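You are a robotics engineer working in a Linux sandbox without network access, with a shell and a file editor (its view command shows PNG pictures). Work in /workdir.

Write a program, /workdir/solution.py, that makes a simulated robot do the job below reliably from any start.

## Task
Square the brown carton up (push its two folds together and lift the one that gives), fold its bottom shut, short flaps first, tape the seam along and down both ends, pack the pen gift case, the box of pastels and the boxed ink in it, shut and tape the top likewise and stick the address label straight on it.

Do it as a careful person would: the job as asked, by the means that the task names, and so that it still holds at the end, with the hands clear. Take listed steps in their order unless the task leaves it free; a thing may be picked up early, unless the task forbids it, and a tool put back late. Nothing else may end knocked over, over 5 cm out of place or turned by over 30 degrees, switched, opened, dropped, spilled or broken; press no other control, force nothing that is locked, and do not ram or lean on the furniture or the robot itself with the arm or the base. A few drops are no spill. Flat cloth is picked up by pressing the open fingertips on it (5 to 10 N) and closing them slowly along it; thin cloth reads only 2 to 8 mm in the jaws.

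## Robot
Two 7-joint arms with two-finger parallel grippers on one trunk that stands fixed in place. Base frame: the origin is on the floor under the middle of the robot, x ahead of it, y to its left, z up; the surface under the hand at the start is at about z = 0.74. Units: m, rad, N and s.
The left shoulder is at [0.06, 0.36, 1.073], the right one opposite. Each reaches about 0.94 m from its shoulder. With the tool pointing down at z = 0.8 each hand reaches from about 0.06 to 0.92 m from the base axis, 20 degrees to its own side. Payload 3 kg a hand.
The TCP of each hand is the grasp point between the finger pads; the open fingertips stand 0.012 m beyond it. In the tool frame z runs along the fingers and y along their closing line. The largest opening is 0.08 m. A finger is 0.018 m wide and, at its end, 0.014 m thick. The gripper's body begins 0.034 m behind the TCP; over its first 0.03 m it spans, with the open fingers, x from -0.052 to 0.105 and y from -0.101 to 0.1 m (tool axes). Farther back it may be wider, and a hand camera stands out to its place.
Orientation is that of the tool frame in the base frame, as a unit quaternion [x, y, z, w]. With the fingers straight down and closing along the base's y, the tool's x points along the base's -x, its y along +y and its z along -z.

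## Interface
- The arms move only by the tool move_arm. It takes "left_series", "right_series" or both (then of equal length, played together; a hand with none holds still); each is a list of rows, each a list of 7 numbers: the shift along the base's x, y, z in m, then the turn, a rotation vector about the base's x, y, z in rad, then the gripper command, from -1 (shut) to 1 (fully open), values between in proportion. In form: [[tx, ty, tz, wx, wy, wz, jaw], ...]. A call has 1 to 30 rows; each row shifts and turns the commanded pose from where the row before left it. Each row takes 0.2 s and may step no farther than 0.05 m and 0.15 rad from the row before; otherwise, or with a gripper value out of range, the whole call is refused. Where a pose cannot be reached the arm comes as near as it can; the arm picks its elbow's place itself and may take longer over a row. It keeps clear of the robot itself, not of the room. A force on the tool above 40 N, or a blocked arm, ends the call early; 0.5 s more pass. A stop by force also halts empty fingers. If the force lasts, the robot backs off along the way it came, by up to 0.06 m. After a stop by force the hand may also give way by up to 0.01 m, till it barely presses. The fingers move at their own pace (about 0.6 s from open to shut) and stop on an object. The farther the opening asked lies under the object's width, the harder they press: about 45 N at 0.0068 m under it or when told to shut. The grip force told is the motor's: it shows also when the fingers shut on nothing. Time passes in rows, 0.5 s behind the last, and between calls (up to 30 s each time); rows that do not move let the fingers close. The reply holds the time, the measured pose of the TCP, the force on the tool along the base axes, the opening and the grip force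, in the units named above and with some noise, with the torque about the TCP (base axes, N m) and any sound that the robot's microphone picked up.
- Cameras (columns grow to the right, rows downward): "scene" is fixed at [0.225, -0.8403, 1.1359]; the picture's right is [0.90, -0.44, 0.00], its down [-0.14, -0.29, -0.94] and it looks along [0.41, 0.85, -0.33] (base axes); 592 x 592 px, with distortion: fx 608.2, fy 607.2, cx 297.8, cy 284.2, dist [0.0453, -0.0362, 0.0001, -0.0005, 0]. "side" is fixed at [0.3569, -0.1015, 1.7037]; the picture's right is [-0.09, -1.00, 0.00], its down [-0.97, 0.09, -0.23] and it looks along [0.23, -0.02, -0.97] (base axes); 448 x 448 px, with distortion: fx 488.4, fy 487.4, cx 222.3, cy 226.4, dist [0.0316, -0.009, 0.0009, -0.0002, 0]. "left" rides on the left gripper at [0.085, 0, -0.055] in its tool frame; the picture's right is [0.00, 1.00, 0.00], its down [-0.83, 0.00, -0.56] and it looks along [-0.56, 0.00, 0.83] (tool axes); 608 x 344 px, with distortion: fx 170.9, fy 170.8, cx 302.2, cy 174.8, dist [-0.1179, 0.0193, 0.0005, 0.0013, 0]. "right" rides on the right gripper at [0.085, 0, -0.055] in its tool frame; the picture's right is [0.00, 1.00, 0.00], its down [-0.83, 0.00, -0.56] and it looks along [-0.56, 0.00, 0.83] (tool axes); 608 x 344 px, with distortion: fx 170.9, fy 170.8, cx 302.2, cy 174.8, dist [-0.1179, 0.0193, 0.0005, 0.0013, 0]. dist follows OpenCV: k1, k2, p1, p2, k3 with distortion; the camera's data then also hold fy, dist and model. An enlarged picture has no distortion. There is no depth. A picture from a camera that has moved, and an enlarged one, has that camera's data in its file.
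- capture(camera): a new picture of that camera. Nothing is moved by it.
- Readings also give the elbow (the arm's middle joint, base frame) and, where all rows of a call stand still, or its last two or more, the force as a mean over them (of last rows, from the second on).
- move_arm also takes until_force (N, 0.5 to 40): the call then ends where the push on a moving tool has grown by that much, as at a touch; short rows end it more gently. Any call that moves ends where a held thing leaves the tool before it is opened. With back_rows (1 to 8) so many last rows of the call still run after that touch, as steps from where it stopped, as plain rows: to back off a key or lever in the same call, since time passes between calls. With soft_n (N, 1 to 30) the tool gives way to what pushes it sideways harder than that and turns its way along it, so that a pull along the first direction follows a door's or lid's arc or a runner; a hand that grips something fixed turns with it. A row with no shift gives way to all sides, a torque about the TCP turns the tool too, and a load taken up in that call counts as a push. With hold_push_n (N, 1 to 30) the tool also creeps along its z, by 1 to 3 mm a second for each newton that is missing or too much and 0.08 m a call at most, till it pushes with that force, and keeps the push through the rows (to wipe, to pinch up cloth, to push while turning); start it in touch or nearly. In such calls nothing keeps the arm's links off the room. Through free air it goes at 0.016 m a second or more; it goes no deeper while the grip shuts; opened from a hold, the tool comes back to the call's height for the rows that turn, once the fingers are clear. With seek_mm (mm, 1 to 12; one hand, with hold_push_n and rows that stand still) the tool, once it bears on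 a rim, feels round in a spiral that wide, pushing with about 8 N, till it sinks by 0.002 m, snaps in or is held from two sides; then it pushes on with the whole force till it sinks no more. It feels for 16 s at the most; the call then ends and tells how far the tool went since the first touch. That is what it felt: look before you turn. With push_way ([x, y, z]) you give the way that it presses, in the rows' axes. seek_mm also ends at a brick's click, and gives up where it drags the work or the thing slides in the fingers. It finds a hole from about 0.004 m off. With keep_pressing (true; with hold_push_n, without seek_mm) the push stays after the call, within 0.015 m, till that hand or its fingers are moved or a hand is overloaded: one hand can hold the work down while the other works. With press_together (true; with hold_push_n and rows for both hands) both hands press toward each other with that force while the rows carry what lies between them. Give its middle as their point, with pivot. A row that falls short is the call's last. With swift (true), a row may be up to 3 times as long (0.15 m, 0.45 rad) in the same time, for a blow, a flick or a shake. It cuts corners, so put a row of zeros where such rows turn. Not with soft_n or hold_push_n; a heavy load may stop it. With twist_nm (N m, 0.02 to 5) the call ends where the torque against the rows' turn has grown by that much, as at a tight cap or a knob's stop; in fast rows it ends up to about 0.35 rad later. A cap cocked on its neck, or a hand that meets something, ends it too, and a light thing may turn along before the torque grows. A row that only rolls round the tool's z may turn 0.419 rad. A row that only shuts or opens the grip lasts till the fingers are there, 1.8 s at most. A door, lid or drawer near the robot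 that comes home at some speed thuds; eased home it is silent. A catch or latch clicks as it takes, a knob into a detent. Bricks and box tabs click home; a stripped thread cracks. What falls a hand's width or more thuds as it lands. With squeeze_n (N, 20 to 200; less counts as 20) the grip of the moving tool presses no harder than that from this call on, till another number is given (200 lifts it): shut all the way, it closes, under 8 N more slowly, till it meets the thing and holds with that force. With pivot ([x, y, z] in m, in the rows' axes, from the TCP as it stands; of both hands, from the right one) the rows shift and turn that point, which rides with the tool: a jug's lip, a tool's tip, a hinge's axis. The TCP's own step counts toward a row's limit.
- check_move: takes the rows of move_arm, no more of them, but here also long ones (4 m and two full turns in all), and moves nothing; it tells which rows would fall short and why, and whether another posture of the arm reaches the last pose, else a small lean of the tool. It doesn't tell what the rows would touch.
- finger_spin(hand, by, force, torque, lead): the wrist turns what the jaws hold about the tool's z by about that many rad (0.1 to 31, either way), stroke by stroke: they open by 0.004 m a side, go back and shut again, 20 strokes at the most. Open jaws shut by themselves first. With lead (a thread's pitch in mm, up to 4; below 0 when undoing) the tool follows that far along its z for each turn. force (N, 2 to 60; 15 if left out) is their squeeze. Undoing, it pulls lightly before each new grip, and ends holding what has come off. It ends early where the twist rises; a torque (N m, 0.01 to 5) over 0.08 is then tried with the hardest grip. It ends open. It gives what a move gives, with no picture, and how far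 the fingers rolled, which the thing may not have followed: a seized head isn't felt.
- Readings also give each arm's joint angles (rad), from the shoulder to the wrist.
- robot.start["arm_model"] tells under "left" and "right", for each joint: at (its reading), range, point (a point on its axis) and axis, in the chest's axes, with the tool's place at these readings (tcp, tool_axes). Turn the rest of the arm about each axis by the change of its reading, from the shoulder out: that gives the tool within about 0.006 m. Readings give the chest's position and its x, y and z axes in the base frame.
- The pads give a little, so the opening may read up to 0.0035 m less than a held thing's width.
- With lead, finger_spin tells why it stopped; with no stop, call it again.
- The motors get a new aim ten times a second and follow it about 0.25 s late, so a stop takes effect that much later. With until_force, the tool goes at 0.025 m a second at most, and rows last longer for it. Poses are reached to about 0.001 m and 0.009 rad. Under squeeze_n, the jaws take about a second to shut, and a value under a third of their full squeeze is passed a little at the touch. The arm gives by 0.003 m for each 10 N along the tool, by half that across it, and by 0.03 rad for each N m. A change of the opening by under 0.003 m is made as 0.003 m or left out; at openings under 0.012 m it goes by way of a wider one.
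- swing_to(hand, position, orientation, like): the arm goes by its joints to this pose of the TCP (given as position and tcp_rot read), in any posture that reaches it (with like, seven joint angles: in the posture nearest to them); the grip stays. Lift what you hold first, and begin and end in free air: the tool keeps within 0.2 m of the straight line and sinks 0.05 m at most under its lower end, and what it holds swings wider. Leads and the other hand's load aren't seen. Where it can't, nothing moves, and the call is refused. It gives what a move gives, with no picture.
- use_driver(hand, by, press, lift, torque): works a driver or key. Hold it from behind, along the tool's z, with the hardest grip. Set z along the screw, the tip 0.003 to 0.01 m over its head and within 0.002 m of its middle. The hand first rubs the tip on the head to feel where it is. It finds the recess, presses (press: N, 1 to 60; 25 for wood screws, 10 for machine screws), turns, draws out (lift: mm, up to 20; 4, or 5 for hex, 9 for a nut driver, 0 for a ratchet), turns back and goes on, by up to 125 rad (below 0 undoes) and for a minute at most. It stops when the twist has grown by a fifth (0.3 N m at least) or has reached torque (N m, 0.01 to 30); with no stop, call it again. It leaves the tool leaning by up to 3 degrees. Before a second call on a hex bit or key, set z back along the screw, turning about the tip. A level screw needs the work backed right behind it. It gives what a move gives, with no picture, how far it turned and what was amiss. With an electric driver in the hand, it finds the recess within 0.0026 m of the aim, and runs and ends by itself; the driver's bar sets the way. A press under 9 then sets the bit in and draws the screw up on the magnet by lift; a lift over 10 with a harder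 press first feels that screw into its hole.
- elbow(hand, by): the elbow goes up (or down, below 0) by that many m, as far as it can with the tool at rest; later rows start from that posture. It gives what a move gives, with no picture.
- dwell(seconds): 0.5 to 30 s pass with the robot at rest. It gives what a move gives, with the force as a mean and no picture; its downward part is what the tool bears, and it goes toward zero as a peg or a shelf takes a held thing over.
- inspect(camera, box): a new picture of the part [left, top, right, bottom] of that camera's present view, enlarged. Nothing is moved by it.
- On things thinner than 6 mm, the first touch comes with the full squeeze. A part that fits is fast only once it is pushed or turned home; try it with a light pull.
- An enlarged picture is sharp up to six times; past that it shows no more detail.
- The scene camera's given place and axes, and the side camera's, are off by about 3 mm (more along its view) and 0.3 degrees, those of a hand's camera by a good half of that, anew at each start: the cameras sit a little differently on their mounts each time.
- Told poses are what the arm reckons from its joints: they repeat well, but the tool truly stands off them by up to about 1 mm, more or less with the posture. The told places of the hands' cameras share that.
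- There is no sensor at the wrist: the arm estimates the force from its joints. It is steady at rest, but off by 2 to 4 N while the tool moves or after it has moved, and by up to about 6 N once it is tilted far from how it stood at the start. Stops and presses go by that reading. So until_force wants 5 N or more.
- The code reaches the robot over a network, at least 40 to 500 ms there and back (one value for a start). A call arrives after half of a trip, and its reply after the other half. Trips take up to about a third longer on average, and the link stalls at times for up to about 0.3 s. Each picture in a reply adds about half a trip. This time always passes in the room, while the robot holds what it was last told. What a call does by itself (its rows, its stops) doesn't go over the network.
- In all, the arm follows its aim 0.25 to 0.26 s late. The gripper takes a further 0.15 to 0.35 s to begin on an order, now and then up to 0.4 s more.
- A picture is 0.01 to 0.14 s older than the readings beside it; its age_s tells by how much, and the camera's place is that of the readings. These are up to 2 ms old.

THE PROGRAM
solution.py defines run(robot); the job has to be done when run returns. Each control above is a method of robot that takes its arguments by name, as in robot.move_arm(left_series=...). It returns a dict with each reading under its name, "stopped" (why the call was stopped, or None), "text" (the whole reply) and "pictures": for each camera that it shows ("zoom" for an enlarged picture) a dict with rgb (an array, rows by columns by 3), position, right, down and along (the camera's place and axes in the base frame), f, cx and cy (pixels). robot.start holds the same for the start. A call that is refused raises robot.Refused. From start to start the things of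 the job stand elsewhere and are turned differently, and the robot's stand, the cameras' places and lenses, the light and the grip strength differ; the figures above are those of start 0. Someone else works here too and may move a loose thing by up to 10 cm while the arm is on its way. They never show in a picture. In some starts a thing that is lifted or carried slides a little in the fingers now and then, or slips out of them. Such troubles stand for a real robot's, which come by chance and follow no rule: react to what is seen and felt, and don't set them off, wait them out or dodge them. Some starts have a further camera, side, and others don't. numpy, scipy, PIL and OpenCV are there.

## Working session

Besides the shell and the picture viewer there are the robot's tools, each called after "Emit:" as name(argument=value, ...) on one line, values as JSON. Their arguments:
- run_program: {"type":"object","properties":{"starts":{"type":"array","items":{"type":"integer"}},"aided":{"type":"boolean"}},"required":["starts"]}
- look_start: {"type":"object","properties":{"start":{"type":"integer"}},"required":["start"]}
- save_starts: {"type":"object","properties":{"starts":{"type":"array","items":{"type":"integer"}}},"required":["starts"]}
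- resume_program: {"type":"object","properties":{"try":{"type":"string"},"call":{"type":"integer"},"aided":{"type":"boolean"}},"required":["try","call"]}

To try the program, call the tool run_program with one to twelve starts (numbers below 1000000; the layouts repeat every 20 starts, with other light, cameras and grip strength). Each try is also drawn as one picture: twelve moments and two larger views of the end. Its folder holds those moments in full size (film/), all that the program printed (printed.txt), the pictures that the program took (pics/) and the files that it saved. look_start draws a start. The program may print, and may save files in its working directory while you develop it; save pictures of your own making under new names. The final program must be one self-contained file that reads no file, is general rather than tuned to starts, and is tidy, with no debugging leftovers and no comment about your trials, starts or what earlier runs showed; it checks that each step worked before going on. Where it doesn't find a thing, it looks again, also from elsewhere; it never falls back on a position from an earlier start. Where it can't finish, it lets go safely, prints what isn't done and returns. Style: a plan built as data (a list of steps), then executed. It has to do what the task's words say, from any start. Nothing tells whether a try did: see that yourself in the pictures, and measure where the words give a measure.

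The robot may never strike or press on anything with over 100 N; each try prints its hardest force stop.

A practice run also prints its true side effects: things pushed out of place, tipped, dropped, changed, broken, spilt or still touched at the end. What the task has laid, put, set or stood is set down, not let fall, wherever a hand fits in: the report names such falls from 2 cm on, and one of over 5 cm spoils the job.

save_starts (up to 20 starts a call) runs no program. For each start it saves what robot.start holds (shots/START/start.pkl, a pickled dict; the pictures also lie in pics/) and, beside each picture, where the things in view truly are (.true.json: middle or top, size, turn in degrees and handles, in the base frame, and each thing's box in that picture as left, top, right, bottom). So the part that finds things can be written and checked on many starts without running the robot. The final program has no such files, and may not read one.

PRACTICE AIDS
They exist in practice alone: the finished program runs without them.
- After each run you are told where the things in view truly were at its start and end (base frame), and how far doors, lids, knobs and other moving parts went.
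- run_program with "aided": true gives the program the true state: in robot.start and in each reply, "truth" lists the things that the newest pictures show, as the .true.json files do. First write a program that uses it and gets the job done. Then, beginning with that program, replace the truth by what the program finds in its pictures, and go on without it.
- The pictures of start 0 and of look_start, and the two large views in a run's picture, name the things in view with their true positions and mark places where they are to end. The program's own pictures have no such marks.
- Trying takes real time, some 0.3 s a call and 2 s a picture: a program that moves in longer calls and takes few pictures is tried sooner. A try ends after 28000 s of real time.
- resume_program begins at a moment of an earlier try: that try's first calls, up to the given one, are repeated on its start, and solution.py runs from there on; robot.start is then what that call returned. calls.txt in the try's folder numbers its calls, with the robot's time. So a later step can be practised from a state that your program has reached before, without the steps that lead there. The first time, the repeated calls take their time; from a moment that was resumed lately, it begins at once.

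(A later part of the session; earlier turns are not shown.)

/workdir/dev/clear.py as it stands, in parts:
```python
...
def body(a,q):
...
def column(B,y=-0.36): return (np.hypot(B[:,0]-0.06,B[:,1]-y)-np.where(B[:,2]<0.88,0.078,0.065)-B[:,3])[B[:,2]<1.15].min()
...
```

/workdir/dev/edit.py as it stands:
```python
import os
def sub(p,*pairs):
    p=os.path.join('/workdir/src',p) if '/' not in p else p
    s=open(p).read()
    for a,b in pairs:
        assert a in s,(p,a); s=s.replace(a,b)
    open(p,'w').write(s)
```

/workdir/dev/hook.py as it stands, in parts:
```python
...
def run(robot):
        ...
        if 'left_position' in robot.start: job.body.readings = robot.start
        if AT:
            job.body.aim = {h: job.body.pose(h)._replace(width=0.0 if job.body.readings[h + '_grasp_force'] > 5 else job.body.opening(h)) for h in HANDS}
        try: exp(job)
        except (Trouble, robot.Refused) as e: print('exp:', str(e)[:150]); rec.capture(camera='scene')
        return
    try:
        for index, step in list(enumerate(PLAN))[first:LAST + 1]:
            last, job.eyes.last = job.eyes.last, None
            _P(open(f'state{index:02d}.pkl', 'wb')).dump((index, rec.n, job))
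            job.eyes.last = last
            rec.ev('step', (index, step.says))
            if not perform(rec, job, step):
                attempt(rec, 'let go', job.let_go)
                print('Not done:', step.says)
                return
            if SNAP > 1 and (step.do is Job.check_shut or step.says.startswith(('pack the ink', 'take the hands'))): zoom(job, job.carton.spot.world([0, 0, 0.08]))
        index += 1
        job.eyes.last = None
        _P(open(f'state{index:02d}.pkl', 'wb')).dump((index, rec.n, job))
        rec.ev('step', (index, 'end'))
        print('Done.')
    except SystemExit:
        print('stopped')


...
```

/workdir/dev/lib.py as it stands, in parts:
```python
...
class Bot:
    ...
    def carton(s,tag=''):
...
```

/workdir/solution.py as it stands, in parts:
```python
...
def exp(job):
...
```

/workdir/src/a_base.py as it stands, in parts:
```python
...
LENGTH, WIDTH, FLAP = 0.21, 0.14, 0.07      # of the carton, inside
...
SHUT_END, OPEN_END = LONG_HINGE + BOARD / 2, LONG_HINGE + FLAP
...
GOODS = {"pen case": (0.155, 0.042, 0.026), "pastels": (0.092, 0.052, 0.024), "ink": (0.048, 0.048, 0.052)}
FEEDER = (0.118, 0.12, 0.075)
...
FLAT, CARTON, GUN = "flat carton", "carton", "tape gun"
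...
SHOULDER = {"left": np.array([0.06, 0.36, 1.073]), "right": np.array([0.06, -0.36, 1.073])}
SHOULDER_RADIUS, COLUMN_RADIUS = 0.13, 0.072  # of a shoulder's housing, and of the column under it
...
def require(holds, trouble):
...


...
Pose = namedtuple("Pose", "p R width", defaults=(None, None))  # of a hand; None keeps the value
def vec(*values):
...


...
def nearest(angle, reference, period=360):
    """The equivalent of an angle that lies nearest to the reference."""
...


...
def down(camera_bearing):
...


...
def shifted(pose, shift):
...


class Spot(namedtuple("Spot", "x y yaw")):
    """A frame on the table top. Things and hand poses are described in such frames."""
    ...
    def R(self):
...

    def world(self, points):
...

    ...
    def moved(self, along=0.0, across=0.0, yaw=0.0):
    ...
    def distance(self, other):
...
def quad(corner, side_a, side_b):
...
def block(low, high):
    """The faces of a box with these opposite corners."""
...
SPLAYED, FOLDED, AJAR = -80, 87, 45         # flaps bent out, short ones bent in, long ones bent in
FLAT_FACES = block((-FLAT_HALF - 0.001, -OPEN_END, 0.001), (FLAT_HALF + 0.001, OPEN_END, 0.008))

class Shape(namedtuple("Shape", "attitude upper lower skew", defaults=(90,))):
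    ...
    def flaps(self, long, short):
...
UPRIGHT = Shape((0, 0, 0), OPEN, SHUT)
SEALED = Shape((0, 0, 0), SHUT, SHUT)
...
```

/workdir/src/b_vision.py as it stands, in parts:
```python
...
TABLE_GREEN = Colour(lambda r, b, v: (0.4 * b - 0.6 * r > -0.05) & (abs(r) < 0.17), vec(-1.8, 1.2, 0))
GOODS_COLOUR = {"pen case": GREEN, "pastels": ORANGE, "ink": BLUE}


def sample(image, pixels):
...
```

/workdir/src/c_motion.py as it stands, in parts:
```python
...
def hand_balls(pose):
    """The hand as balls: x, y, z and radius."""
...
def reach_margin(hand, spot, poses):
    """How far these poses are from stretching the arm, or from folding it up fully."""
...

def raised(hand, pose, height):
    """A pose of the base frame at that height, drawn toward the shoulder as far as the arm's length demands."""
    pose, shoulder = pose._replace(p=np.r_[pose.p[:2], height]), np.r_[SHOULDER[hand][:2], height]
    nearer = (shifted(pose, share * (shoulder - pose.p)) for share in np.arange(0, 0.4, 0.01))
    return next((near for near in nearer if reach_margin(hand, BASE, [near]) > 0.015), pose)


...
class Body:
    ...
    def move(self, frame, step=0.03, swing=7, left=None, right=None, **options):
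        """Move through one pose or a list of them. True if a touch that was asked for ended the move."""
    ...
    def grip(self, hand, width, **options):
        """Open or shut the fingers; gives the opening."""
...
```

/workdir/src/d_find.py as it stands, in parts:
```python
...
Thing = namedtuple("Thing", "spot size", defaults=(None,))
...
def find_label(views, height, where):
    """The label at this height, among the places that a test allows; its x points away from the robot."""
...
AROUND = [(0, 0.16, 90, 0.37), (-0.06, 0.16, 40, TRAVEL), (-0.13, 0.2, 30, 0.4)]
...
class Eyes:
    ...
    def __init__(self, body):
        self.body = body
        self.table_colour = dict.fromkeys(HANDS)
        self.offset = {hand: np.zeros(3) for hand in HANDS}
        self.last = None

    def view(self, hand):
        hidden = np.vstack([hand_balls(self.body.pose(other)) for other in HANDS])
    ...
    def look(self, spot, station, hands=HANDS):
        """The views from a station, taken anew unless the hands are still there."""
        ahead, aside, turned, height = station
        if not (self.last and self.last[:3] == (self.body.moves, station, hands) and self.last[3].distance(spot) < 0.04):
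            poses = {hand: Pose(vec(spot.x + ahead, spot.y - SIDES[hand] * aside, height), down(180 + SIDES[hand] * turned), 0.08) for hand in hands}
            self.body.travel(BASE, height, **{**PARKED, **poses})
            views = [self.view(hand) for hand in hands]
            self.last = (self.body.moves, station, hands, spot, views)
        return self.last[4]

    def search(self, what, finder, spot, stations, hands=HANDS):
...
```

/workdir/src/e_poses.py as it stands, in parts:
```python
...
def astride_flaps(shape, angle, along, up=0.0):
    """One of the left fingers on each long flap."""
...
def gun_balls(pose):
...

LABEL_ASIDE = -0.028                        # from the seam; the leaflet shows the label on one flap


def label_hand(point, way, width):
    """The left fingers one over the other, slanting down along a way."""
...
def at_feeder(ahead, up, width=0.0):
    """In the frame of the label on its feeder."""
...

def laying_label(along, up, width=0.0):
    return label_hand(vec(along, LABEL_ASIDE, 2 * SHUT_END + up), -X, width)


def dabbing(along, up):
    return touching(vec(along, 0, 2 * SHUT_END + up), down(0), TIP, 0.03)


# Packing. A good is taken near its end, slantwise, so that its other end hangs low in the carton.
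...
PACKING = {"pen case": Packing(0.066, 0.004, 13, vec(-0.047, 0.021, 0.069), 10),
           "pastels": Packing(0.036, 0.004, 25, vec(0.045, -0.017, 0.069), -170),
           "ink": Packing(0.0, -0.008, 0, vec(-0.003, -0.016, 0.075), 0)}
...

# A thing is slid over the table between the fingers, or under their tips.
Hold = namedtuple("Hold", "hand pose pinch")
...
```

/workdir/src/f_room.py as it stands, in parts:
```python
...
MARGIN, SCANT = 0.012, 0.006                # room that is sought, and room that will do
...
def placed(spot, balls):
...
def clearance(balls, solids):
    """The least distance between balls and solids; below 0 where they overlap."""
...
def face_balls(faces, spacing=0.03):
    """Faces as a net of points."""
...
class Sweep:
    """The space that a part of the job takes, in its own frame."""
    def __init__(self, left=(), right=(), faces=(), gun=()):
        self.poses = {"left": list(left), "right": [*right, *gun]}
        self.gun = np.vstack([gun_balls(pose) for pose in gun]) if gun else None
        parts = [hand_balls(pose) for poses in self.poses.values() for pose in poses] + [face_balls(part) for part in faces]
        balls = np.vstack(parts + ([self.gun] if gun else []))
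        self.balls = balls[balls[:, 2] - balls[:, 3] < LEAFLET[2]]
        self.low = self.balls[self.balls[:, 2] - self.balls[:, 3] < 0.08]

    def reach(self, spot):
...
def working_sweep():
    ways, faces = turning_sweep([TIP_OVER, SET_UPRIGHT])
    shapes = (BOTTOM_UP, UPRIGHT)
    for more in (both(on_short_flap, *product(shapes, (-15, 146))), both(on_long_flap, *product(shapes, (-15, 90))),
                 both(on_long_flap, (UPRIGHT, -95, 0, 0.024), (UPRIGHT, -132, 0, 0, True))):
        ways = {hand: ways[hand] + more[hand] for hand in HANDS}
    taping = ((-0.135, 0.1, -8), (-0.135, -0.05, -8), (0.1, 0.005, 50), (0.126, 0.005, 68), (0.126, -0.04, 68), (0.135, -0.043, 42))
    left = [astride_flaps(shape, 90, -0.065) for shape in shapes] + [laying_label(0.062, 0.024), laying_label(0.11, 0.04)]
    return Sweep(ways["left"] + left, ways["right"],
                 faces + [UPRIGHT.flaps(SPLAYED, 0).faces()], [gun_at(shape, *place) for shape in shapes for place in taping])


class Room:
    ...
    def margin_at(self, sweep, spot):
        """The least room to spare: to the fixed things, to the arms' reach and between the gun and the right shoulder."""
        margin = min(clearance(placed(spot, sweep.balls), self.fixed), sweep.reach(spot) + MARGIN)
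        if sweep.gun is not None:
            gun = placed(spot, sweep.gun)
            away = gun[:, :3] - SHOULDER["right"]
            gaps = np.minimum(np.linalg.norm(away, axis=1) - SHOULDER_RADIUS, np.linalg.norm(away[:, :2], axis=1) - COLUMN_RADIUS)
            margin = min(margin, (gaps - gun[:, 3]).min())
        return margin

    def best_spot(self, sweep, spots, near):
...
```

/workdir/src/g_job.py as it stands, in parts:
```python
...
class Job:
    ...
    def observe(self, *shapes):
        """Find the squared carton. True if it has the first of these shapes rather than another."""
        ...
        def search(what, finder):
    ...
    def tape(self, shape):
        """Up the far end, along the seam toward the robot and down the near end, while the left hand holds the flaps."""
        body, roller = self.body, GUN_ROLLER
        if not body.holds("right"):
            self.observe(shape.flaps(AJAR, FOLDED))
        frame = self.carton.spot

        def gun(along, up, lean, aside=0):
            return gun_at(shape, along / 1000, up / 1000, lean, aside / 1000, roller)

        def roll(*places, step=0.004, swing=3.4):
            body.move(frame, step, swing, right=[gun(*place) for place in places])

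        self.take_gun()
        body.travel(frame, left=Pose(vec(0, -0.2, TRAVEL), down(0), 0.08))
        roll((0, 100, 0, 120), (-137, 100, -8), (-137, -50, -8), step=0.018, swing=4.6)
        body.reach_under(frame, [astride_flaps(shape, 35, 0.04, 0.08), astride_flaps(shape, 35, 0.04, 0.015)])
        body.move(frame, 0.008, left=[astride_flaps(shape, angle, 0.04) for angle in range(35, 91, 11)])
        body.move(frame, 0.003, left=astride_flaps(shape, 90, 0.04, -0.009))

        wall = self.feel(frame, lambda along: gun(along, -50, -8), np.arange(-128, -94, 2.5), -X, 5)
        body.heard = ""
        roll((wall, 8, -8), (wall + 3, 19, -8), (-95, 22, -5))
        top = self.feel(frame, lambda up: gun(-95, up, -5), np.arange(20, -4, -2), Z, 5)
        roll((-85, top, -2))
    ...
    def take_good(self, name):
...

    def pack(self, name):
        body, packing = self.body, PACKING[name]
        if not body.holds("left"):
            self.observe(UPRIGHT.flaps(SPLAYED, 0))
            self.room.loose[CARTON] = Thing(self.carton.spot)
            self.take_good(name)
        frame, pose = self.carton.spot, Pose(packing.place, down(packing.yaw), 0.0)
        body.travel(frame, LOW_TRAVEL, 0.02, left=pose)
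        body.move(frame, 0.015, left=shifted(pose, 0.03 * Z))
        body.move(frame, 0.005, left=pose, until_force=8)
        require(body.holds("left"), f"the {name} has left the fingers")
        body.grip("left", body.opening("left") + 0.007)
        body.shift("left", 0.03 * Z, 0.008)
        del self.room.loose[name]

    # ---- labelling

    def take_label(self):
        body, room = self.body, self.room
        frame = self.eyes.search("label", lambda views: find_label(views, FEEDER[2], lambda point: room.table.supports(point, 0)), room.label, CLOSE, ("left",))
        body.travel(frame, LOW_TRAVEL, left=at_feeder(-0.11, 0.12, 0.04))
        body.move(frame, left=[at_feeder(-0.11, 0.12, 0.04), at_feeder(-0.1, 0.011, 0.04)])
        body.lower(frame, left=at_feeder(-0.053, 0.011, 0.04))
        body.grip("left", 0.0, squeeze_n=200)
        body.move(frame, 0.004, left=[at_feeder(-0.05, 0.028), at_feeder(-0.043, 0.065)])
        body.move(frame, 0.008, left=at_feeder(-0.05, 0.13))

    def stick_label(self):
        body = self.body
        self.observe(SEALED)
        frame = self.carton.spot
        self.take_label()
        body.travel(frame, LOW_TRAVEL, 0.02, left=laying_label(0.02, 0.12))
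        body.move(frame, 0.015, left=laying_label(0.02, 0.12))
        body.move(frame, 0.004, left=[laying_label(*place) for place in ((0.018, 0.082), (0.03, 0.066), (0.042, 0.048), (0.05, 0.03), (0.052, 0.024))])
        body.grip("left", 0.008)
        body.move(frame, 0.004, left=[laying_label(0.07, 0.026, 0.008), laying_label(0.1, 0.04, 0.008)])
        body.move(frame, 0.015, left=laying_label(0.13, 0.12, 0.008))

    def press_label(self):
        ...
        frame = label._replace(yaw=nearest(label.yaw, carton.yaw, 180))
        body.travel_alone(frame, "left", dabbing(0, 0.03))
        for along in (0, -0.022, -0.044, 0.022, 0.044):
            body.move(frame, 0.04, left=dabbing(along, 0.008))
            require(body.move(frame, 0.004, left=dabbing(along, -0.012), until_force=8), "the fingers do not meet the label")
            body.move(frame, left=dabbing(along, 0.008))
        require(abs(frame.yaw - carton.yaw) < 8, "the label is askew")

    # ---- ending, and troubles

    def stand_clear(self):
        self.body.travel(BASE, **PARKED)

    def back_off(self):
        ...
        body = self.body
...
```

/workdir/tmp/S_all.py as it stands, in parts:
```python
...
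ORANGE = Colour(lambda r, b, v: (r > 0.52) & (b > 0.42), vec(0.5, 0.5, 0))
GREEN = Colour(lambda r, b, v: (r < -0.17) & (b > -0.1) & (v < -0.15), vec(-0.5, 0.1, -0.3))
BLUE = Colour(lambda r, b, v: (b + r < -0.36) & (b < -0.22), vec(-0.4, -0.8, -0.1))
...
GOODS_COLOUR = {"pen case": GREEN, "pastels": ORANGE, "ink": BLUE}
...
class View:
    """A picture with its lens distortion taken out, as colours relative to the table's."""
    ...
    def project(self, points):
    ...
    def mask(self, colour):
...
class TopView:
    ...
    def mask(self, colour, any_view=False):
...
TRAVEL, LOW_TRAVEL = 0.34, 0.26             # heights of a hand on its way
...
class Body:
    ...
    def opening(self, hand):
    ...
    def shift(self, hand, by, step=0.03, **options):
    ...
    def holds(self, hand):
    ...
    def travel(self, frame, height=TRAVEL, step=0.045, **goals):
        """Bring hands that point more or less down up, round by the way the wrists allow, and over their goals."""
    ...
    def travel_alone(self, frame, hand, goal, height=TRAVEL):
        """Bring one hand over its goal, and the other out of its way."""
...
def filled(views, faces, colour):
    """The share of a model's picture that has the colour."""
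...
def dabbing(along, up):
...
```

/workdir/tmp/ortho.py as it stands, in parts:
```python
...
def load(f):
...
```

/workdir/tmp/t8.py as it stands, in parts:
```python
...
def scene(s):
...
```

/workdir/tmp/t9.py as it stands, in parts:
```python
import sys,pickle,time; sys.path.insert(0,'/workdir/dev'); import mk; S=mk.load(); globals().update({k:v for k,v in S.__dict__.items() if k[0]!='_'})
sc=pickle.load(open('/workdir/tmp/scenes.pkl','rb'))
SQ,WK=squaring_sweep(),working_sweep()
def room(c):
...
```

```bash
cd /workdir && cat > tmp/e1.py <<'EOF'
import sys; sys.path.insert(0,'/workdir/dev')
from edit import sub
sub('e_poses.py',
('''LABEL_ASIDE = -0.028                        # from the seam; the leaflet shows the label on one flap
''','''LABEL_ASIDE = -0.028                        # from the seam; the leaflet shows the label on one flap
LABEL_SHIFTS = (0, -0.015, -0.03)           # along the seam, where the arm has no room for the middle
'''),
('''def laying_label(along, up, width=0.0):
    return label_hand(vec(along, LABEL_ASIDE, 2 * SHUT_END + up), -X, width)
''','''def laying_label(along, up, width=0.0):
    return label_hand(vec(along, LABEL_ASIDE, 2 * SHUT_END + up), -X, width)


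def leaving_label(shift=0.0):
    """The lower finger slides out from under the label's end."""
    return [laying_label(along + shift, up, 0.008) for along, up in ((0.07, 0.026), (0.078, 0.03), (0.078, 0.06))]
'''))
sub('c_motion.py',
('''def raised(hand, pose, height):''','''def shoulder_room(balls):
    """The least distance between balls and the right arm's shoulder and column."""
    away = balls[:, :3] - SHOULDER["right"]
    gaps = np.minimum(np.linalg.norm(away, axis=1) - SHOULDER_RADIUS, np.linalg.norm(away[:, :2], axis=1) - COLUMN_RADIUS)
    return (gaps - balls[:, 3]).min()


def raised(hand, pose, height):'''))
sub('f_room.py',
('''        self.gun = np.vstack([gun_balls(pose) for pose in gun]) if gun else None
        parts = [hand_balls(pose) for poses in self.poses.values() for pose in poses] + [face_balls(part) for part in faces]
        balls = np.vstack(parts + ([self.gun] if gun else []))
''','''        self.foreign = np.vstack([*map(hand_balls, left), *map(gun_balls, gun)])  # to the right arm
        balls = np.vstack([self.foreign, *map(hand_balls, self.poses["right"]), *map(face_balls, faces)])
'''),
(''' + [laying_label(0.062, 0.024), laying_label(0.11, 0.04)]''',''' + leaving_label(LABEL_SHIFTS[-1])'''),
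('''        """The least room to spare: to the fixed things, to the arms' reach and between the gun and the right shoulder."""
        margin = min(clearance(placed(spot, sweep.balls), self.fixed), sweep.reach(spot) + MARGIN)
        if sweep.gun is not None:
            gun = placed(spot, sweep.gun)
            away = gun[:, :3] - SHOULDER["right"]
            gaps = np.minimum(np.linalg.norm(away, axis=1) - SHOULDER_RADIUS, np.linalg.norm(away[:, :2], axis=1) - COLUMN_RADIUS)
            margin = min(margin, (gaps - gun[:, 3]).min())
        return margin
''','''        """The least room to spare: to the fixed things, to the arms' reach and to the right shoulder."""
        return min(clearance(placed(spot, sweep.balls), self.fixed), sweep.reach(spot) + MARGIN, shoulder_room(placed(spot, sweep.foreign)))
'''))
sub('g_job.py',
('''        body.grip("left", 0.0, squeeze_n=200)
        body.move(frame, 0.004, left=[at_feeder(-0.05, 0.028)''','''        body.grip("left", 0.024)
        body.move(frame, 0.004, left=at_feeder(-0.053, 0.019, 0.024))
        body.grip("left", 0.0, squeeze_n=200)
        body.move(frame, 0.004, left=[at_feeder(-0.05, 0.028)'''))
EOF
python tmp/e1.py; cat > tmp/e2.py <<'EOF'
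import sys,pickle,time; sys.path.insert(0,'/workdir/dev'); import mk; S=mk.load(); globals().update({k:v for k,v in S.__dict__.items() if k[0]!='_'})
sp=Spot(.481,-.260,215.8)
for sh in LABEL_SHIFTS:
    w=leaving_label(sh); print(sh,[round(1000*shoulder_room(placed(sp,hand_balls(p)))) for p in w],round(1000*reach_margin('left',sp,w)))
# finger geometry at feeder
for up,w in((0.011,0.04),(0.011,0.024),(0.011,0.012),(0.019,0.024),(0.02,0.012),(0.02,0)):
    p=at_feeder(-0.053,up,w)
    print(up,w,[np.round(1000*(p.p+p.R@vec(0,s*w/2,0.012)-vec(0,0,FEEDER[2]))[[0,2]],1).tolist() for s in(-1,1)],[np.round(1000*(p.p+p.R@vec(0,s*(w/2+0.014),0.012)-vec(0,0,FEEDER[2]))[[0,2]],1).tolist() for s in(-1,1)])
EOF
python tmp/e2.py; python tmp/t9.py 1; grep -n "label" runs/109_start15/printed.txt | head; python - <<'EOF'
import json,glob
for t in json.load(open(glob.glob('/workdir/shots/15/pics/*scene.true.json')[0])):
    if 'label' in str(t.get('name')): print(t)
EOF
```

```text
0 [10, 4, 1] 35
-0.015 [21, 15, 12] 41
-0.03 [32, 25, 23] 45
0.011 0.04 [[-57.1, -12.0], [-30.8, 18.2]] [[-66.2, -22.5], [-21.6, 28.8]]
0.011 0.024 [[-51.8, -5.9], [-36.1, 12.2]] [[-61.0, -16.5], [-26.9, 22.7]]
0.011 0.012 [[-47.9, -1.4], [-40.0, 7.7]] [[-57.1, -12.0], [-30.8, 18.2]]
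0.019 0.024 [[-51.8, 2.1], [-36.1, 20.2]] [[-61.0, -8.5], [-26.9, 30.7]]
0.02 0.012 [[-47.9, 7.6], [-40.0, 16.7]] [[-57.1, -3.0], [-30.8, 27.2]]
0.02 0 [[-43.9, 12.1], [-43.9, 12.1]] [[-53.1, 1.6], [-34.8, 22.7]]
 0 f0.41 l0.21 L0.43 | 0.53 -0.08 -90 m31 | 0.53 -0.23 215 m31 (fix[71, 42, 51] reach19) pas(-2,2,0) G9 17 13 8 1.8s
 1 f0.32 l0.16 L0.43 | 0.43 -0.25 -90 m33 | 0.47 -0.28 220 m21 (fix[68, 42, 21] reach15) tap(14,-4,0) pas(-12,-0,-50) G13 21 8 18 4.9s
 2 f0.36 l0.31 L0.43 | 0.48 0.05 -90 m92 | 0.53 -0.09 210 m25 (fix[36, 42, 51] reach13) tap(6,-10,0) pas(-0,4,0) ink(6,2,0) G13 17 17 13 2.4s
 3 f0.32 l0.21 L0.43 | 0.43 -0.09 -90 m32 | 0.48 -0.25 220 m32 (fix[50, 40, 32] reach34) ink(2,-0,0) G9 14 40 16 2.0s
 4 f0.32 l0.16 L0.33 | 0.43 -0.11 -90 m75 | 0.45 -0.32 215 m5 (fix[8, 119, 105] reach-6) tap(12,-6,0) G16 19 33 15 2.4s
 5 f0.27 l0.31 L0.42 | 0.40 -0.01 -90 m50 | 0.48 -0.25 220 m17 (fix[16, 75, 52] reach32) tap(16,-10,0) pas(-2,4,0) G5 37 25 17 3.5s
 6 f0.41 l0.21 L0.44 | 0.53 -0.03 -90 m32 | 0.53 -0.25 215 m31 (fix[118, 81, 62] reach19) pas(-2,4,0) ink(24,-0,0) G9 24 12 16 5.4s
 7 f0.27 l0.26 L0.42 | 0.39 -0.06 -90 m45 | 0.46 -0.28 220 m19 (fix[29, 57, 39] reach12) tap(20,-4,0) G9 11 39 17 3.1s
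 8 f0.31 l0.16 L0.45 | 0.45 -0.14 -90 m39 | 0.49 -0.28 215 m26 (fix[48, 47, 25] reach26) tap(8,-10,0) pen(-0,2,-25) ink(16,-0,0) pas(-0,-0,-25) G12 24 26 15 3.7s
 9 f0.36 l0.21 L0.43 | 0.48 -0.08 -90 m51 | 0.48 -0.25 220 m32 (fix[54, 107, 104] reach34) tap(10,-6,0) G13 11 35 15 2.0s
10 f0.32 l0.26 L0.39 | 0.43 -0.16 -90 m31 | 0.48 -0.24 220 m26 (fix[26, 43, 26] reach37) tap(18,2,-25) pas(-2,2,-50) ink(-0,-0,25) G12 35 12 13 10.9s
11 f0.36 l0.16 L0.46 | 0.48 -0.16 -90 m37 | 0.48 -0.26 220 m33 (fix[71, 36, 54] reach30) tap(4,-8,25) pas(-2,2,-50) ink(2,2,25) G13 13 7 17 2.6s
12 f0.34 l0.31 L0.34 | 0.46 0.02 -90 m53 | 0.46 -0.25 220 m14 (fix[13, 143, 124] reach17) tap(14,-6,0) pas(-0,-0,25) G9 35 18 16 3.6s
13 f0.36 l0.11 L0.41 | 0.48 -0.18 -90 m54 | 0.48 -0.29 215 m27 (fix[83, 83, 81] reach19) tap(10,-2,0) pen(-2,6,0) pas(-0,-0,50) G13 23 15 18 2.3s
14 f0.41 l0.21 L0.45 | 0.53 -0.05 -90 m73 | 0.53 -0.21 215 m28 (fix[101, 86, 91] reach16) tap(4,-4,-25) pen(-0,2,0) pas(-0,-0,25) ink(-2,2,0) G13 24 32 15 2.1s
15 f0.32 l0.16 L0.38 | 0.48 -0.11 -90 m56 | 0.48 -0.30 215 m16 (fix[16, 92, 84] reach10) tap(14,-6,0) ink(4,2,0) G13 22 10 15 2.4s
16 f0.42 l0.21 L0.43 | 0.54 -0.06 -90 m45 | 0.54 -0.25 215 m22 (fix[79, 95, 72] reach10) tap(18,-4,0) pas(-4,4,50) G12 20 29 8 4.7s
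17 f0.33 l0.16 L0.40 | 0.45 -0.13 -90 m27 | 0.48 -0.30 215 m23 (fix[37, 48, 27] reach11) tap(24,-8,0) pas(-0,2,0) ink(8,4,0) G10 34 26 19 5.1s
18 f0.33 l0.16 L0.39 | 0.45 -0.16 -90 m35 | 0.47 -0.30 215 m15 (fix[22, 66, 45] reach13) tap(2,-4,0) pen(-0,2,25) pas(-2,-2,-50) G9 13 14 11 6.1s
19 f0.38 l0.16 L0.41 | 0.50 -0.10 -90 m34 | 0.50 -0.28 215 m34 (fix[52, 84, 61] reach22) tap(8,-4,-25) pen(-0,-2,0) G9 13 9 15 3.4s
1:stick the label on: left hand out of reach, approached as far as the arm can: row 9 (row 9: the arm would meetTraceback (most recent call last):
  File "<stdin>", line 3, in <module>
AttributeError: 'str' object has no attribute 'get'
```

```bash
cd /workdir && cat > tmp/e1.py <<'EOF'
import sys; sys.path.insert(0,'/workdir/dev')
from edit import sub
sub('f_room.py',
('''    left = [astride_flaps(shape, 90, -0.065) for shape in shapes] + leaving_label(LABEL_SHIFTS[-1])
''','''    left = [*(astride_flaps(shape, *case) for shape in shapes for case in ((35, 0.04, 0.08), (90, 0.04), (90, -0.065))),
            *(shifted(in_carton(name), up * Z) for name in GOODS for up in (0, 0.17)), *leaving_label(LABEL_SHIFTS[-1])]
'''))
sub('e_poses.py',
('''# A thing is slid over''','''def in_carton(name):
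    return Pose(PACKING[name].place, down(PACKING[name].yaw), 0.0)


# A thing is slid over'''))
sub('g_job.py',
('at_feeder(-0.053, 0.019, 0.024)','at_feeder(-0.053, 0.021, 0.024)'),
('''        frame = self.carton.spot
        self.take_label()
''','''        frames = [self.carton.spot.moved(shift) for shift in LABEL_SHIFTS]
        frame = max(frames, key=lambda spot: min(self.room.margin_at(Sweep(leaving_label()), spot), SCANT))
        self.take_label()
'''),
('''        body.move(frame, 0.004, left=[laying_label(0.07, 0.026, 0.008), laying_label(0.1, 0.04, 0.008)])
        body.move(frame, 0.015, left=laying_label(0.13, 0.12, 0.008))
''','''        body.move(frame, 0.004, left=leaving_label())
        body.move(frame, 0.015, left=laying_label(0.02, 0.14, 0.008))
'''))
EOF
python tmp/e1.py; python tmp/t9.py; cat > tmp/e2.py <<'EOF'
import sys; sys.path.insert(0,'/workdir/tmp')
from t9 import *
for sp in (Spot(.48,-.26,215),Spot(.48,-.30,215),Spot(.53,-.23,215)):
  for h,ps in WK.poses.items():
    m=[(round(1000*reach_margin(h,sp,[p])),i,np.round(p.p,2).tolist()) for i,p in enumerate(ps)]
    print(sp,h,sorted(m)[:4])
EOF
python tmp/e2.py; python dev/lg.py 107 -e | head -30; ls runs/107_start15/pics | grep png | head -30
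```

```text
 0 f0.41 l0.21 L0.43 | 0.53 -0.08 -90 m31 | 0.53 -0.23 215 m30 (fix[71, 42, 51] reach18) 2.0s
 1 f0.32 l0.16 L0.43 | 0.43 -0.25 -90 m33 | 0.47 -0.28 220 m21 (fix[68, 42, 21] reach13) 2.0s
 2 f0.36 l0.31 L0.43 | 0.48 0.05 -90 m92 | 0.53 -0.09 210 m25 (fix[36, 42, 51] reach13) 2.0s
 3 f0.32 l0.21 L0.43 | 0.43 -0.09 -90 m32 | 0.48 -0.25 220 m32 (fix[50, 40, 32] reach32) 1.9s
 4 f0.32 l0.16 L0.33 | 0.43 -0.11 -90 m75 | 0.45 -0.32 215 m2 (fix[8, 119, 105] reach-10) 1.9s
 5 f0.27 l0.31 L0.42 | 0.40 -0.01 -90 m50 | 0.48 -0.25 220 m17 (fix[16, 75, 52] reach32) 2.0s
 6 f0.41 l0.21 L0.44 | 0.53 -0.03 -90 m32 | 0.53 -0.21 215 m30 (fix[111, 63, 60] reach18) 1.9s
 7 f0.27 l0.26 L0.42 | 0.39 -0.06 -90 m45 | 0.46 -0.28 220 m19 (fix[29, 57, 39] reach12) 1.9s
 8 f0.31 l0.16 L0.45 | 0.45 -0.14 -90 m39 | 0.49 -0.26 220 m27 (fix[26, 65, 46] reach18) 1.9s
 9 f0.36 l0.21 L0.43 | 0.48 -0.08 -90 m51 | 0.48 -0.25 220 m32 (fix[54, 107, 104] reach32) 1.9s
10 f0.32 l0.26 L0.39 | 0.43 -0.16 -90 m31 | 0.48 -0.24 220 m26 (fix[26, 43, 26] reach37) 1.8s
11 f0.36 l0.16 L0.46 | 0.48 -0.16 -90 m37 | 0.48 -0.26 220 m33 (fix[71, 36, 54] reach23) 1.9s
12 f0.34 l0.31 L0.34 | 0.46 0.02 -90 m53 | 0.46 -0.25 220 m14 (fix[13, 143, 124] reach17) 1.9s
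13 f0.36 l0.11 L0.41 | 0.48 -0.18 -90 m54 | 0.48 -0.27 220 m25 (fix[74, 61, 79] reach13) 1.9s
14 f0.41 l0.21 L0.45 | 0.53 -0.05 -90 m73 | 0.53 -0.21 215 m28 (fix[101, 86, 91] reach16) 1.9s
15 f0.32 l0.16 L0.38 | 0.47 -0.11 -90 m69 | 0.47 -0.30 215 m12 (fix[26, 93, 97] reach0) 2.0s
16 f0.42 l0.21 L0.43 | 0.54 -0.06 -90 m45 | 0.54 -0.23 215 m22 (fix[75, 88, 72] reach10) 1.9s
17 f0.33 l0.16 L0.40 | 0.45 -0.13 -90 m27 | 0.48 -0.28 215 m19 (fix[30, 46, 25] reach12) 2.0s
18 f0.33 l0.16 L0.39 | 0.45 -0.16 -90 m35 | 0.47 -0.30 215 m12 (fix[22, 66, 45] reach0) 2.0s
19 f0.38 l0.16 L0.41 | 0.50 -0.10 -90 m34 | 0.50 -0.26 215 m27 (fix[50, 83, 60] reach15) 1.9s
Spot(x=0.48, y=-0.26, yaw=215) left [(26, 27, [-0.05, 0.02, 0.24]), (29, 20, [0.04, 0.0, 0.3]), (33, 26, [-0.05, 0.02, 0.07]), (44, 23, [0.04, 0.0, 0.23])]
Spot(x=0.48, y=-0.26, yaw=215) right [(31, 11, [0.12, -0.04, 0.14]), (39, 12, [0.14, -0.01, 0.16]), (44, 13, [0.12, -0.01, 0.08]), (50, 10, [0.14, -0.04, 0.22])]
Spot(x=0.48, y=-0.3, yaw=215) left [(-6, 27, [-0.05, 0.02, 0.24]), (-5, 20, [0.04, 0.0, 0.3]), (1, 26, [-0.05, 0.02, 0.07]), (9, 23, [0.04, 0.0, 0.23])]
Spot(x=0.48, y=-0.3, yaw=215) right [(25, 11, [0.12, -0.04, 0.14]), (36, 12, [0.14, -0.01, 0.16]), (41, 13, [0.12, -0.01, 0.08]), (45, 10, [0.14, -0.04, 0.22])]
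Spot(x=0.53, y=-0.23, yaw=215) left [(17, 27, [-0.05, 0.02, 0.24]), (24, 26, [-0.05, 0.02, 0.07]), (30, 20, [0.04, 0.0, 0.3]), (36, 22, [-0.07, 0.0, 0.18])]
Spot(x=0.53, y=-0.23, yaw=215) right [(17, 20, [-0.2, 0.0, 0.43]), (28, 26, [-0.2, 0.0, 0.37]), (32, 27, [-0.2, 0.0, 0.22]), (34, 21, [-0.2, 0.0, 0.28])]
== /workdir/runs/107_start15
## 318 [0] step (16, 'pack the ink')
   322 observe True (.477,-.258,216.1) (89.0,(-75.6,-77.5))
   324 find ink ((.525,-.015,259.0),(.048,.048,.052))
   327 hover ink (.525,-.015,439.0)
## 339 [768] step (17, "fold the top's short flaps")
   343 observe True (.477,-.258,216.4) (88.8,(-76.1,-77.1))
   354 observe True (.478,-.257,215.8) (90.5,(-76.9,-77.5))
## 354 [819] step (18, "fold the top's long flaps")
   354 observe True (.478,-.257,215.8) (90.5,(-77.1,-77.6))
   365 observe True (.480,-.260,215.8) (88.0,(37.7,39.2))
## 365 [855] step (19, 'tape the top')
   365 observe True (.480,-.260,215.8) (88.0,(37.7,39.2))
   367 find tape gun ((.519,-.679,4.0),None)
   370 hover tape gun (.519,-.680,4.2)
## 379 [891] trouble ('tape the top', 'stopped in row 14 (right hand): the arm was blocked; the commanded pose is now the measured one')
377_left.png
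378_right.png
380_left.png
383_left.png
395_scene.png
396_zoom.png
399_left.png
400_right.png
411_left.png
412_right.png
423_left.png
424_right.png
426_right.png
429_right.png
439_scene.png
```

```bash
cd /workdir && sed -i 's/((35, 0.04, 0.08), (90, 0.04), (90, -0.065))/((35, 0.04, 0.05), (90, 0.04), (90, -0.065))/; s/for name in GOODS for up in (0, 0.17))/for name in GOODS for up in (0, 0.1))/' src/f_room.py && sed -i 's/\[astride_flaps(shape, 35, 0.04, 0.08), astride/[astride_flaps(shape, 35, 0.04, 0.05), astride/' src/g_job.py && ls dev tmp | head -80; cat runs/107_start15/pics/399_left.json | head -c 700; cat dev/mk.py
```

```text
dev:
__pycache__
arm.py
clear.py
edit.py
go
hook.py
lay.py
lg.py
lib.py
mk.py
ortho.py
see
st.py
tile.py
tr.py

tmp:
S_all.py
a.png
col.py
e1.py
e2.py
ik1.py
ik2.py
k1.py
k2.py
k3.py
k4.py
k5.py
k6.py
k7.py
k8.py
k9.py
ks.py
ks2.py
m_right.png
m_scene.png
m_side.png
mont.py
ortho.py
scenes.pkl
survey.py
sv.py
t1.py
t10.py
t11.py
t12.py
t13.py
t14.py
t2.py
t3.py
t4.py
t5.py
t6.py
t7.py
t8.py
t9.py
tile.py
v.png
w.png
{"position": [0.4745, -0.0127, 1.1638], "right": [1.0, 0.0013, 0.0065], "down": [-0.0026, -0.8283, 0.5602], "along": [0.006, -0.5602, -0.8283], "f": 170.9, "cx": 302.2, "cy": 174.8, "fy": 170.8, "dist": [-0.1179, 0.0193, 0.0005, 0.0013, 0], "model": "radial", "age_s": 0.047}import glob
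def source(): return ''.join(open(f).read() for f in sorted(glob.glob('/workdir/src/[a-z]_*.py')))
def load():
    import types,sys; m=types.ModuleType('S'); sys.modules['S']=m; src=source(); open('/workdir/tmp/S_all.py','w').write(src); exec(compile(src,'/workdir/tmp/S_all.py','exec'),m.__dict__); return m
```

```bash
cd /workdir && cat > dev/pv.py <<'EOF'
"""helpers: load program, states and views of a run"""
import sys,glob,json,pickle; sys.path.insert(0,'/workdir/dev'); import mk; S=mk.load(); globals().update({k:v for k,v in S.__dict__.items() if k[0]!='_'})
from PIL import Image
def rd(r): return sorted(glob.glob(f'/workdir/runs/{r}*'))[0]
def state(r,i):
    class U(pickle.Unpickler):
        def persistent_load(s,k): return None if k=='robot' else getattr(S,k)
    return U(open(f'{rd(r)}/state{i:02d}.pkl','rb')).load()[2]
def pic(f):
    p=json.load(open(f[:-4]+'.json')); p['rgb']=np.array(Image.open(f).convert('RGB')); return p
def view(r,n,job=None):
    f=glob.glob(f'{rd(r)}/pics/{int(n):03d}_*.png')[0]; h='left' if 'left' in f else 'right'
    return View(pic(f),job.eyes.table_colour[h] if job else None)
def show(v):
    c=v.colours+v.table_colour; g=c[...,2]-(c[...,0]-c[...,1])/3
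    return (np.exp(np.dstack([g+c[...,0],g,g-c[...,1]]))).clip(0,255).astype('u1')
def draw(im,v,faces,col=(255,0,0)):
    for q in v.project(faces): cv2.polylines(im,[np.round(q.clip(-9999,9999)).astype('i4')],True,col,1)
    return im
def save(ims,f='/workdir/tmp/v.png',cols=2):
    while len(ims)%cols: ims.append(ims[0]*0)
    Image.fromarray(np.vstack([np.hstack(ims[i:i+cols]) for i in range(0,len(ims),cols)])).save(f)
EOF
cat > tmp/e2.py <<'EOF'
import sys; sys.path.insert(0,'/workdir/dev')
from pv import *
j=state(107,17); ims=[]
for ns in((377,378),(399,400)):
    vs=[view(107,n,j) for n in ns]
    mouth=j.carton.spot.world(quad(vec(-LENGTH/2,-WIDTH/2,2*SHUT_END),LENGTH*X,WIDTH*Y)[None])
    print(ns,{n:round(float(filled(vs,mouth,c)),3) for n,c in GOODS_COLOUR.items()})
    for v in vs:
        im=show(v); m=im.copy()
        for c,col in((GREEN,(0,255,0)),(ORANGE,(255,128,0)),(BLUE,(0,0,255))): m[v.mask(c)>0]=col
        draw(im,v,mouth); u=v.project(mouth[0].mean(0)).astype(int)
        ims+= [cv2.resize(a[u[1]-70:u[1]+70,u[0]-100:u[0]+100],None,fx=1.5,fy=1.5) for a in(im,m)]
save(ims,cols=4)
EOF
python tmp/e2.py
```

```text
(377, 378) {'pen case': 0.015, 'pastels': 0.079, 'ink': 0.0}
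(399, 400) {'pen case': 0.018, 'pastels': 0.038, 'ink': 0.068}
```

View /workdir/tmp/v.png

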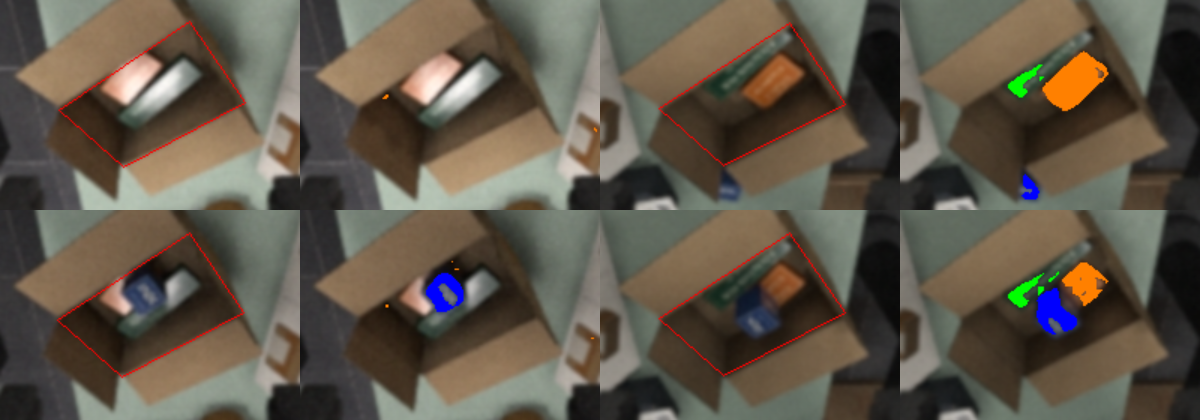

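```bash
cd /workdir && cat > tmp/e1.py <<'EOF'
import sys; sys.path.insert(0,'/workdir/dev')
from edit import sub
sub('b_vision.py',
('''"ink": BLUE}
''','''"ink": BLUE}
PACKED_COLOUR = {**GOODS_COLOUR, "pen case": GREEN._replace(test=lambda r, b, v: r < 0.05)}  # the light in the carton is reddish
'''))
sub('a_base.py',
('''FLAT_FACES = block(''','''MOUTH = block((0.008 - LENGTH / 2, 0.008 - WIDTH / 2, 0), (LENGTH / 2 - 0.008, WIDTH / 2 - 0.008, 2 * SHUT_END))[-1:]
FLAT_FACES = block('''))
sub('d_find.py',
('''        self.last = None

''','''        self.last, self.views = None, []

'''),
('''            views = [self.view(hand) for hand in hands]
            self.last = (self.body.moves, station, hands, spot, views)
        return self.last[4]
''','''            self.views = [self.view(hand) for hand in hands]
            self.last = (self.body.moves, station, hands, spot)
        return self.views
'''))
s=open('/workdir/src/g_job.py').read()
a=s.index('    def pack(self, name):'); b=s.index('    # ---- labelling')
s=s[:a]+'''    def put_in(self, name):
        body, frame, pose = self.body, self.carton.spot, in_carton(name)
        body.travel(frame, LOW_TRAVEL, 0.02, left=pose)
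        body.move(frame, 0.015, left=[shifted(pose, 0.1 * Z), shifted(pose, 0.03 * Z)])
        body.move(frame, 0.005, left=pose, until_force=8)
        require(body.holds("left"), f"the {name} has left the fingers")
        body.grip("left", body.opening("left") + 0.007)
        body.shift("left", 0.03 * Z, 0.008)

    def pack(self, name):
        def inside(views):
            return filled(views, self.carton.spot.world(MOUTH), PACKED_COLOUR[name]) > 0.015

        if not self.body.holds("left"):
            self.observe(UPRIGHT.flaps(SPLAYED, 0))
            self.room.loose[CARTON] = Thing(self.carton.spot)
            if not inside(self.eyes.views):
                self.take_good(name)
        if self.body.holds("left"):
            self.put_in(name)
        self.eyes.search(f"{name} in the carton", inside, self.carton.spot, AROUND)
        del self.room.loose[name]

'''+s[b:]
a=s.index('    def stick_label(self):'); b=s.index('    # ---- ending, and troubles')
s=s[:a]+'''    def lay_label(self):
        body, frames = self.body, [self.carton.spot.moved(shift) for shift in LABEL_SHIFTS]
        frame = max(frames, key=lambda spot: min(self.room.margin_at(Sweep(leaving_label()), spot), SCANT))
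        body.travel(frame, LOW_TRAVEL, 0.02, left=laying_label(0.02, 0.12))
        body.move(frame, 0.015, left=laying_label(0.02, 0.12))
        body.move(frame, 0.004, left=[laying_label(*place) for place in ((0.018, 0.082), (0.03, 0.066), (0.042, 0.048), (0.05, 0.03), (0.052, 0.024))])
        body.grip("left", 0.008)
        body.move(frame, 0.004, left=leaving_label())
        body.move(frame, 0.015, left=laying_label(0.02, 0.14, 0.008))

    def label_on_carton(self, views):
        return find_label(views, 2 * SHUT_END, lambda point: Spot(*point, 0).distance(self.carton.spot) < 0.08)

    def stick_label(self):
        self.observe(SEALED)
        if not self.label_on_carton(self.eyes.views):
            self.take_label()
            self.lay_label()
        self.eyes.search("label on the carton", self.label_on_carton, self.carton.spot, AROUND)

    def press_label(self):
        body, carton = self.body, self.carton.spot
        label = self.eyes.search("label on the carton", self.label_on_carton, carton, AROUND)
        frame = label._replace(yaw=nearest(label.yaw, carton.yaw, 180))
        body.travel_alone(frame, "left", dabbing(0, 0.03))
        for along in (0, -0.022, -0.044, 0.022, 0.044):
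            body.move(frame, 0.04, left=dabbing(along, 0.008))
            require(body.move(frame, 0.004, left=dabbing(along, -0.012), until_force=8), "the fingers do not meet the label")
            body.move(frame, left=dabbing(along, 0.008))
        require(abs(frame.yaw - carton.yaw) < 8, "the label is askew")

'''+s[b:]
open('/workdir/src/g_job.py','w').write(s)
sub('/workdir/dev/hook.py',
('''            last, job.eyes.last = job.eyes.last, None
''','''            last, vs, job.eyes.last, job.eyes.views = job.eyes.last, job.eyes.views, None, []
'''),
('''            job.eyes.last = last
''','''            job.eyes.last, job.eyes.views = last, vs
'''),
('''        job.eyes.last = None
        _P''','''        job.eyes.last, job.eyes.views = None, []
        _P'''))
EOF
python tmp/e1.py; dev/go from=109:22 snap=2
```

```text
resume 109_start15 call 435 (22, 'stick the label on')
```

Emit:
resume_program(try="109_start15", call=435, aided=true)

```text
start 15: the program ran to its end; ended at 1082 s after 37 calls; force stops 0; side effects: none; picture: runs/111_start15/film.png
truly, at the start (base frame, m): brown carton middle [0.477, -0.254, 0.742], turned -92.0 degrees; pen gift case middle [0.391, 0.054, 0.753], turned -81.0 degrees; brown carton inside top [0.435, -0.253, 0.813], turned -92.0 degrees; box of pastels middle [0.493, 0.088, 0.752], turned -50.0 degrees; boxed ink middle [0.499, -0.033, 0.766], turned 167.0 degrees; address label middle [0.676, 0.021, 0.815], turned -76.0 degrees; brown carton back top flap middle [0.555, -0.398, 0.751], turned to 0.0 degrees (shut 90.0, open 0.0); brown carton right top flap middle [0.55, -0.432, 0.744], turned to -0.0 degrees (shut 90.0, open 0.0); brown carton back wall middle [0.471, -0.394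, 0.751], turned to 178.0 degrees (shut 90.0, open 0.0); brown carton right wall middle [0.47, -0.429, 0.744], turned to 2.0 degrees (shut 90.0, open 0.0); blue tape gun middle [0.609, -0.6, 0.769], turned 2.0 degrees; label feeder middle [0.702, 0.027, 0.777], turned -76.0 degrees; brown carton back bottom flap middle [0.388, -0.391, 0.751], turned to 0.0 degrees (shut 90.0, open 0.0); brown carton right bottom flap middle [0.39, -0.426, 0.744], turned to -0.0 degrees (shut 90.0, open 0.0); brown carton front top flap middle [0.561, -0.258, 0.742], turned to 0.0 degrees (shut 90.0, open 0.0); carton leaflet middle [0.791, -0.285, 0.873], turned -90.0 degrees
truly, at the end (base frame, m): brown carton middle [0.437, -0.206, 0.79], turned 35.0 degrees; address label middle [0.478, -0.229, 0.84], turned -54.0 degrees; brown carton left top flap middle [0.42, -0.306, 0.834], turned to 90.7 degrees (shut 90.0, open 0.0); brown carton front top flap middle [0.457, -0.235, 0.838], turned to 90.4 degrees (shut 90.0, open 0.0); brown carton back top flap middle [0.499, -0.294, 0.838], turned to 90.4 degrees (shut 90.0, open 0.0); brown carton left wall middle [0.391, -0.326, 0.79], turned to 90.2 degrees (shut 90.0, open 0.0); brown carton right top flap middle [0.536, -0.223, 0.834], turned to 90.7 degrees (shut 90.0, open 0.0); brown carton left bottom flap middle [0.42, -0.306, 0.745], turned to 89.7 degrees (shut 90.0, open 0.0); brown carton back wall middle [0.519, -0.323, 0.79], turned to 89.8 degrees (shut 90.0, open 0.0); brown carton front bottom flap middle [0.457, -0.235, 0.742], turned to 90.0 degrees (shut 90.0, open 0.0); brown carton back bottom flap middle [0.499, -0.294, 0.742], turned to 90.0 degrees (shut 90.0, open 0.0); brown carton right wall middle [0.565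, -0.202, 0.79], turned to 90.2 degrees (shut 90.0, open 0.0); carton leaflet middle [0.791, -0.285, 0.873], turned -90.0 degrees; blue tape gun middle [0.609, -0.599, 0.769], turned 3.0 degrees; label feeder middle [0.702, 0.027, 0.777], turned -76.0 degrees
truly, parts that move: brown carton back top flap turns from 90 (shut) to 0 (open) degrees: 0 at the start, 0 to 90.4 on the way, 90.4 at the end; brown carton right top flap turns from 90 (shut) to 0 (open) degrees: -0 at the start, -0 to 90.9 on the way, 90.7 at the end; brown carton back wall turns from 90 (shut) to 0 (open) degrees: 178 at the start, 89.8 to 178 on the way, 89.8 at the end; brown carton right wall turns from 90 (shut) to 0 (open) degrees: 2 at the start, 2 to 90.2 on the way, 90.2 at the end; brown carton back bottom flap turns from 90 (shut) to 0 (open) degrees: 0 at the start, 0 to 90 on the way, 90 at the end; brown carton right bottom flap turns from 90 (shut) to 0 (open) degrees: -0 at the start, -0 to -0 on the way, -0 at the end; brown carton front top flap turns from 90 (shut) to 0 (open) degrees: 0 at the start, 0 to 90.4 on the way, 90.4 at the end; brown carton left top flap turns from 90 (shut) to 0 (open) degrees: 90.9 at the start, 90.7 to 90.9 on the way, 90.7 at the end
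stick the label on: left hand out of reach, approached as far as the arm can: row 14 (row 14: the arm would me
back off: left hand out of reach, approached as far as the arm can: row 1 (row 1: the arm would meet
stick the label on: left hand out of reach, approached as far as the arm can: row 1 (row 1: the arm would meet
back off: stopped in row 1 (left hand): the arm was blocked (arm near the other arm); the commanded 
stick the label on: left hand out of reach, approached as far as the arm can: row 2 (row 2: the arm would meet
back off: stopped in row 1 (left hand): the arm was blocked (arm near the other arm); the commanded 
stick the label on: left hand out of reach, approached as far as the arm can: row 2 (row 2: the arm would meet
back off: stopped in row 1 (left hand): the arm was blocked (arm near the other arm); the commanded 
let go: left hand out of reach, approached as far as the arm can: row 1 (row 1: the arm would meet
Not done: stick the label on
```

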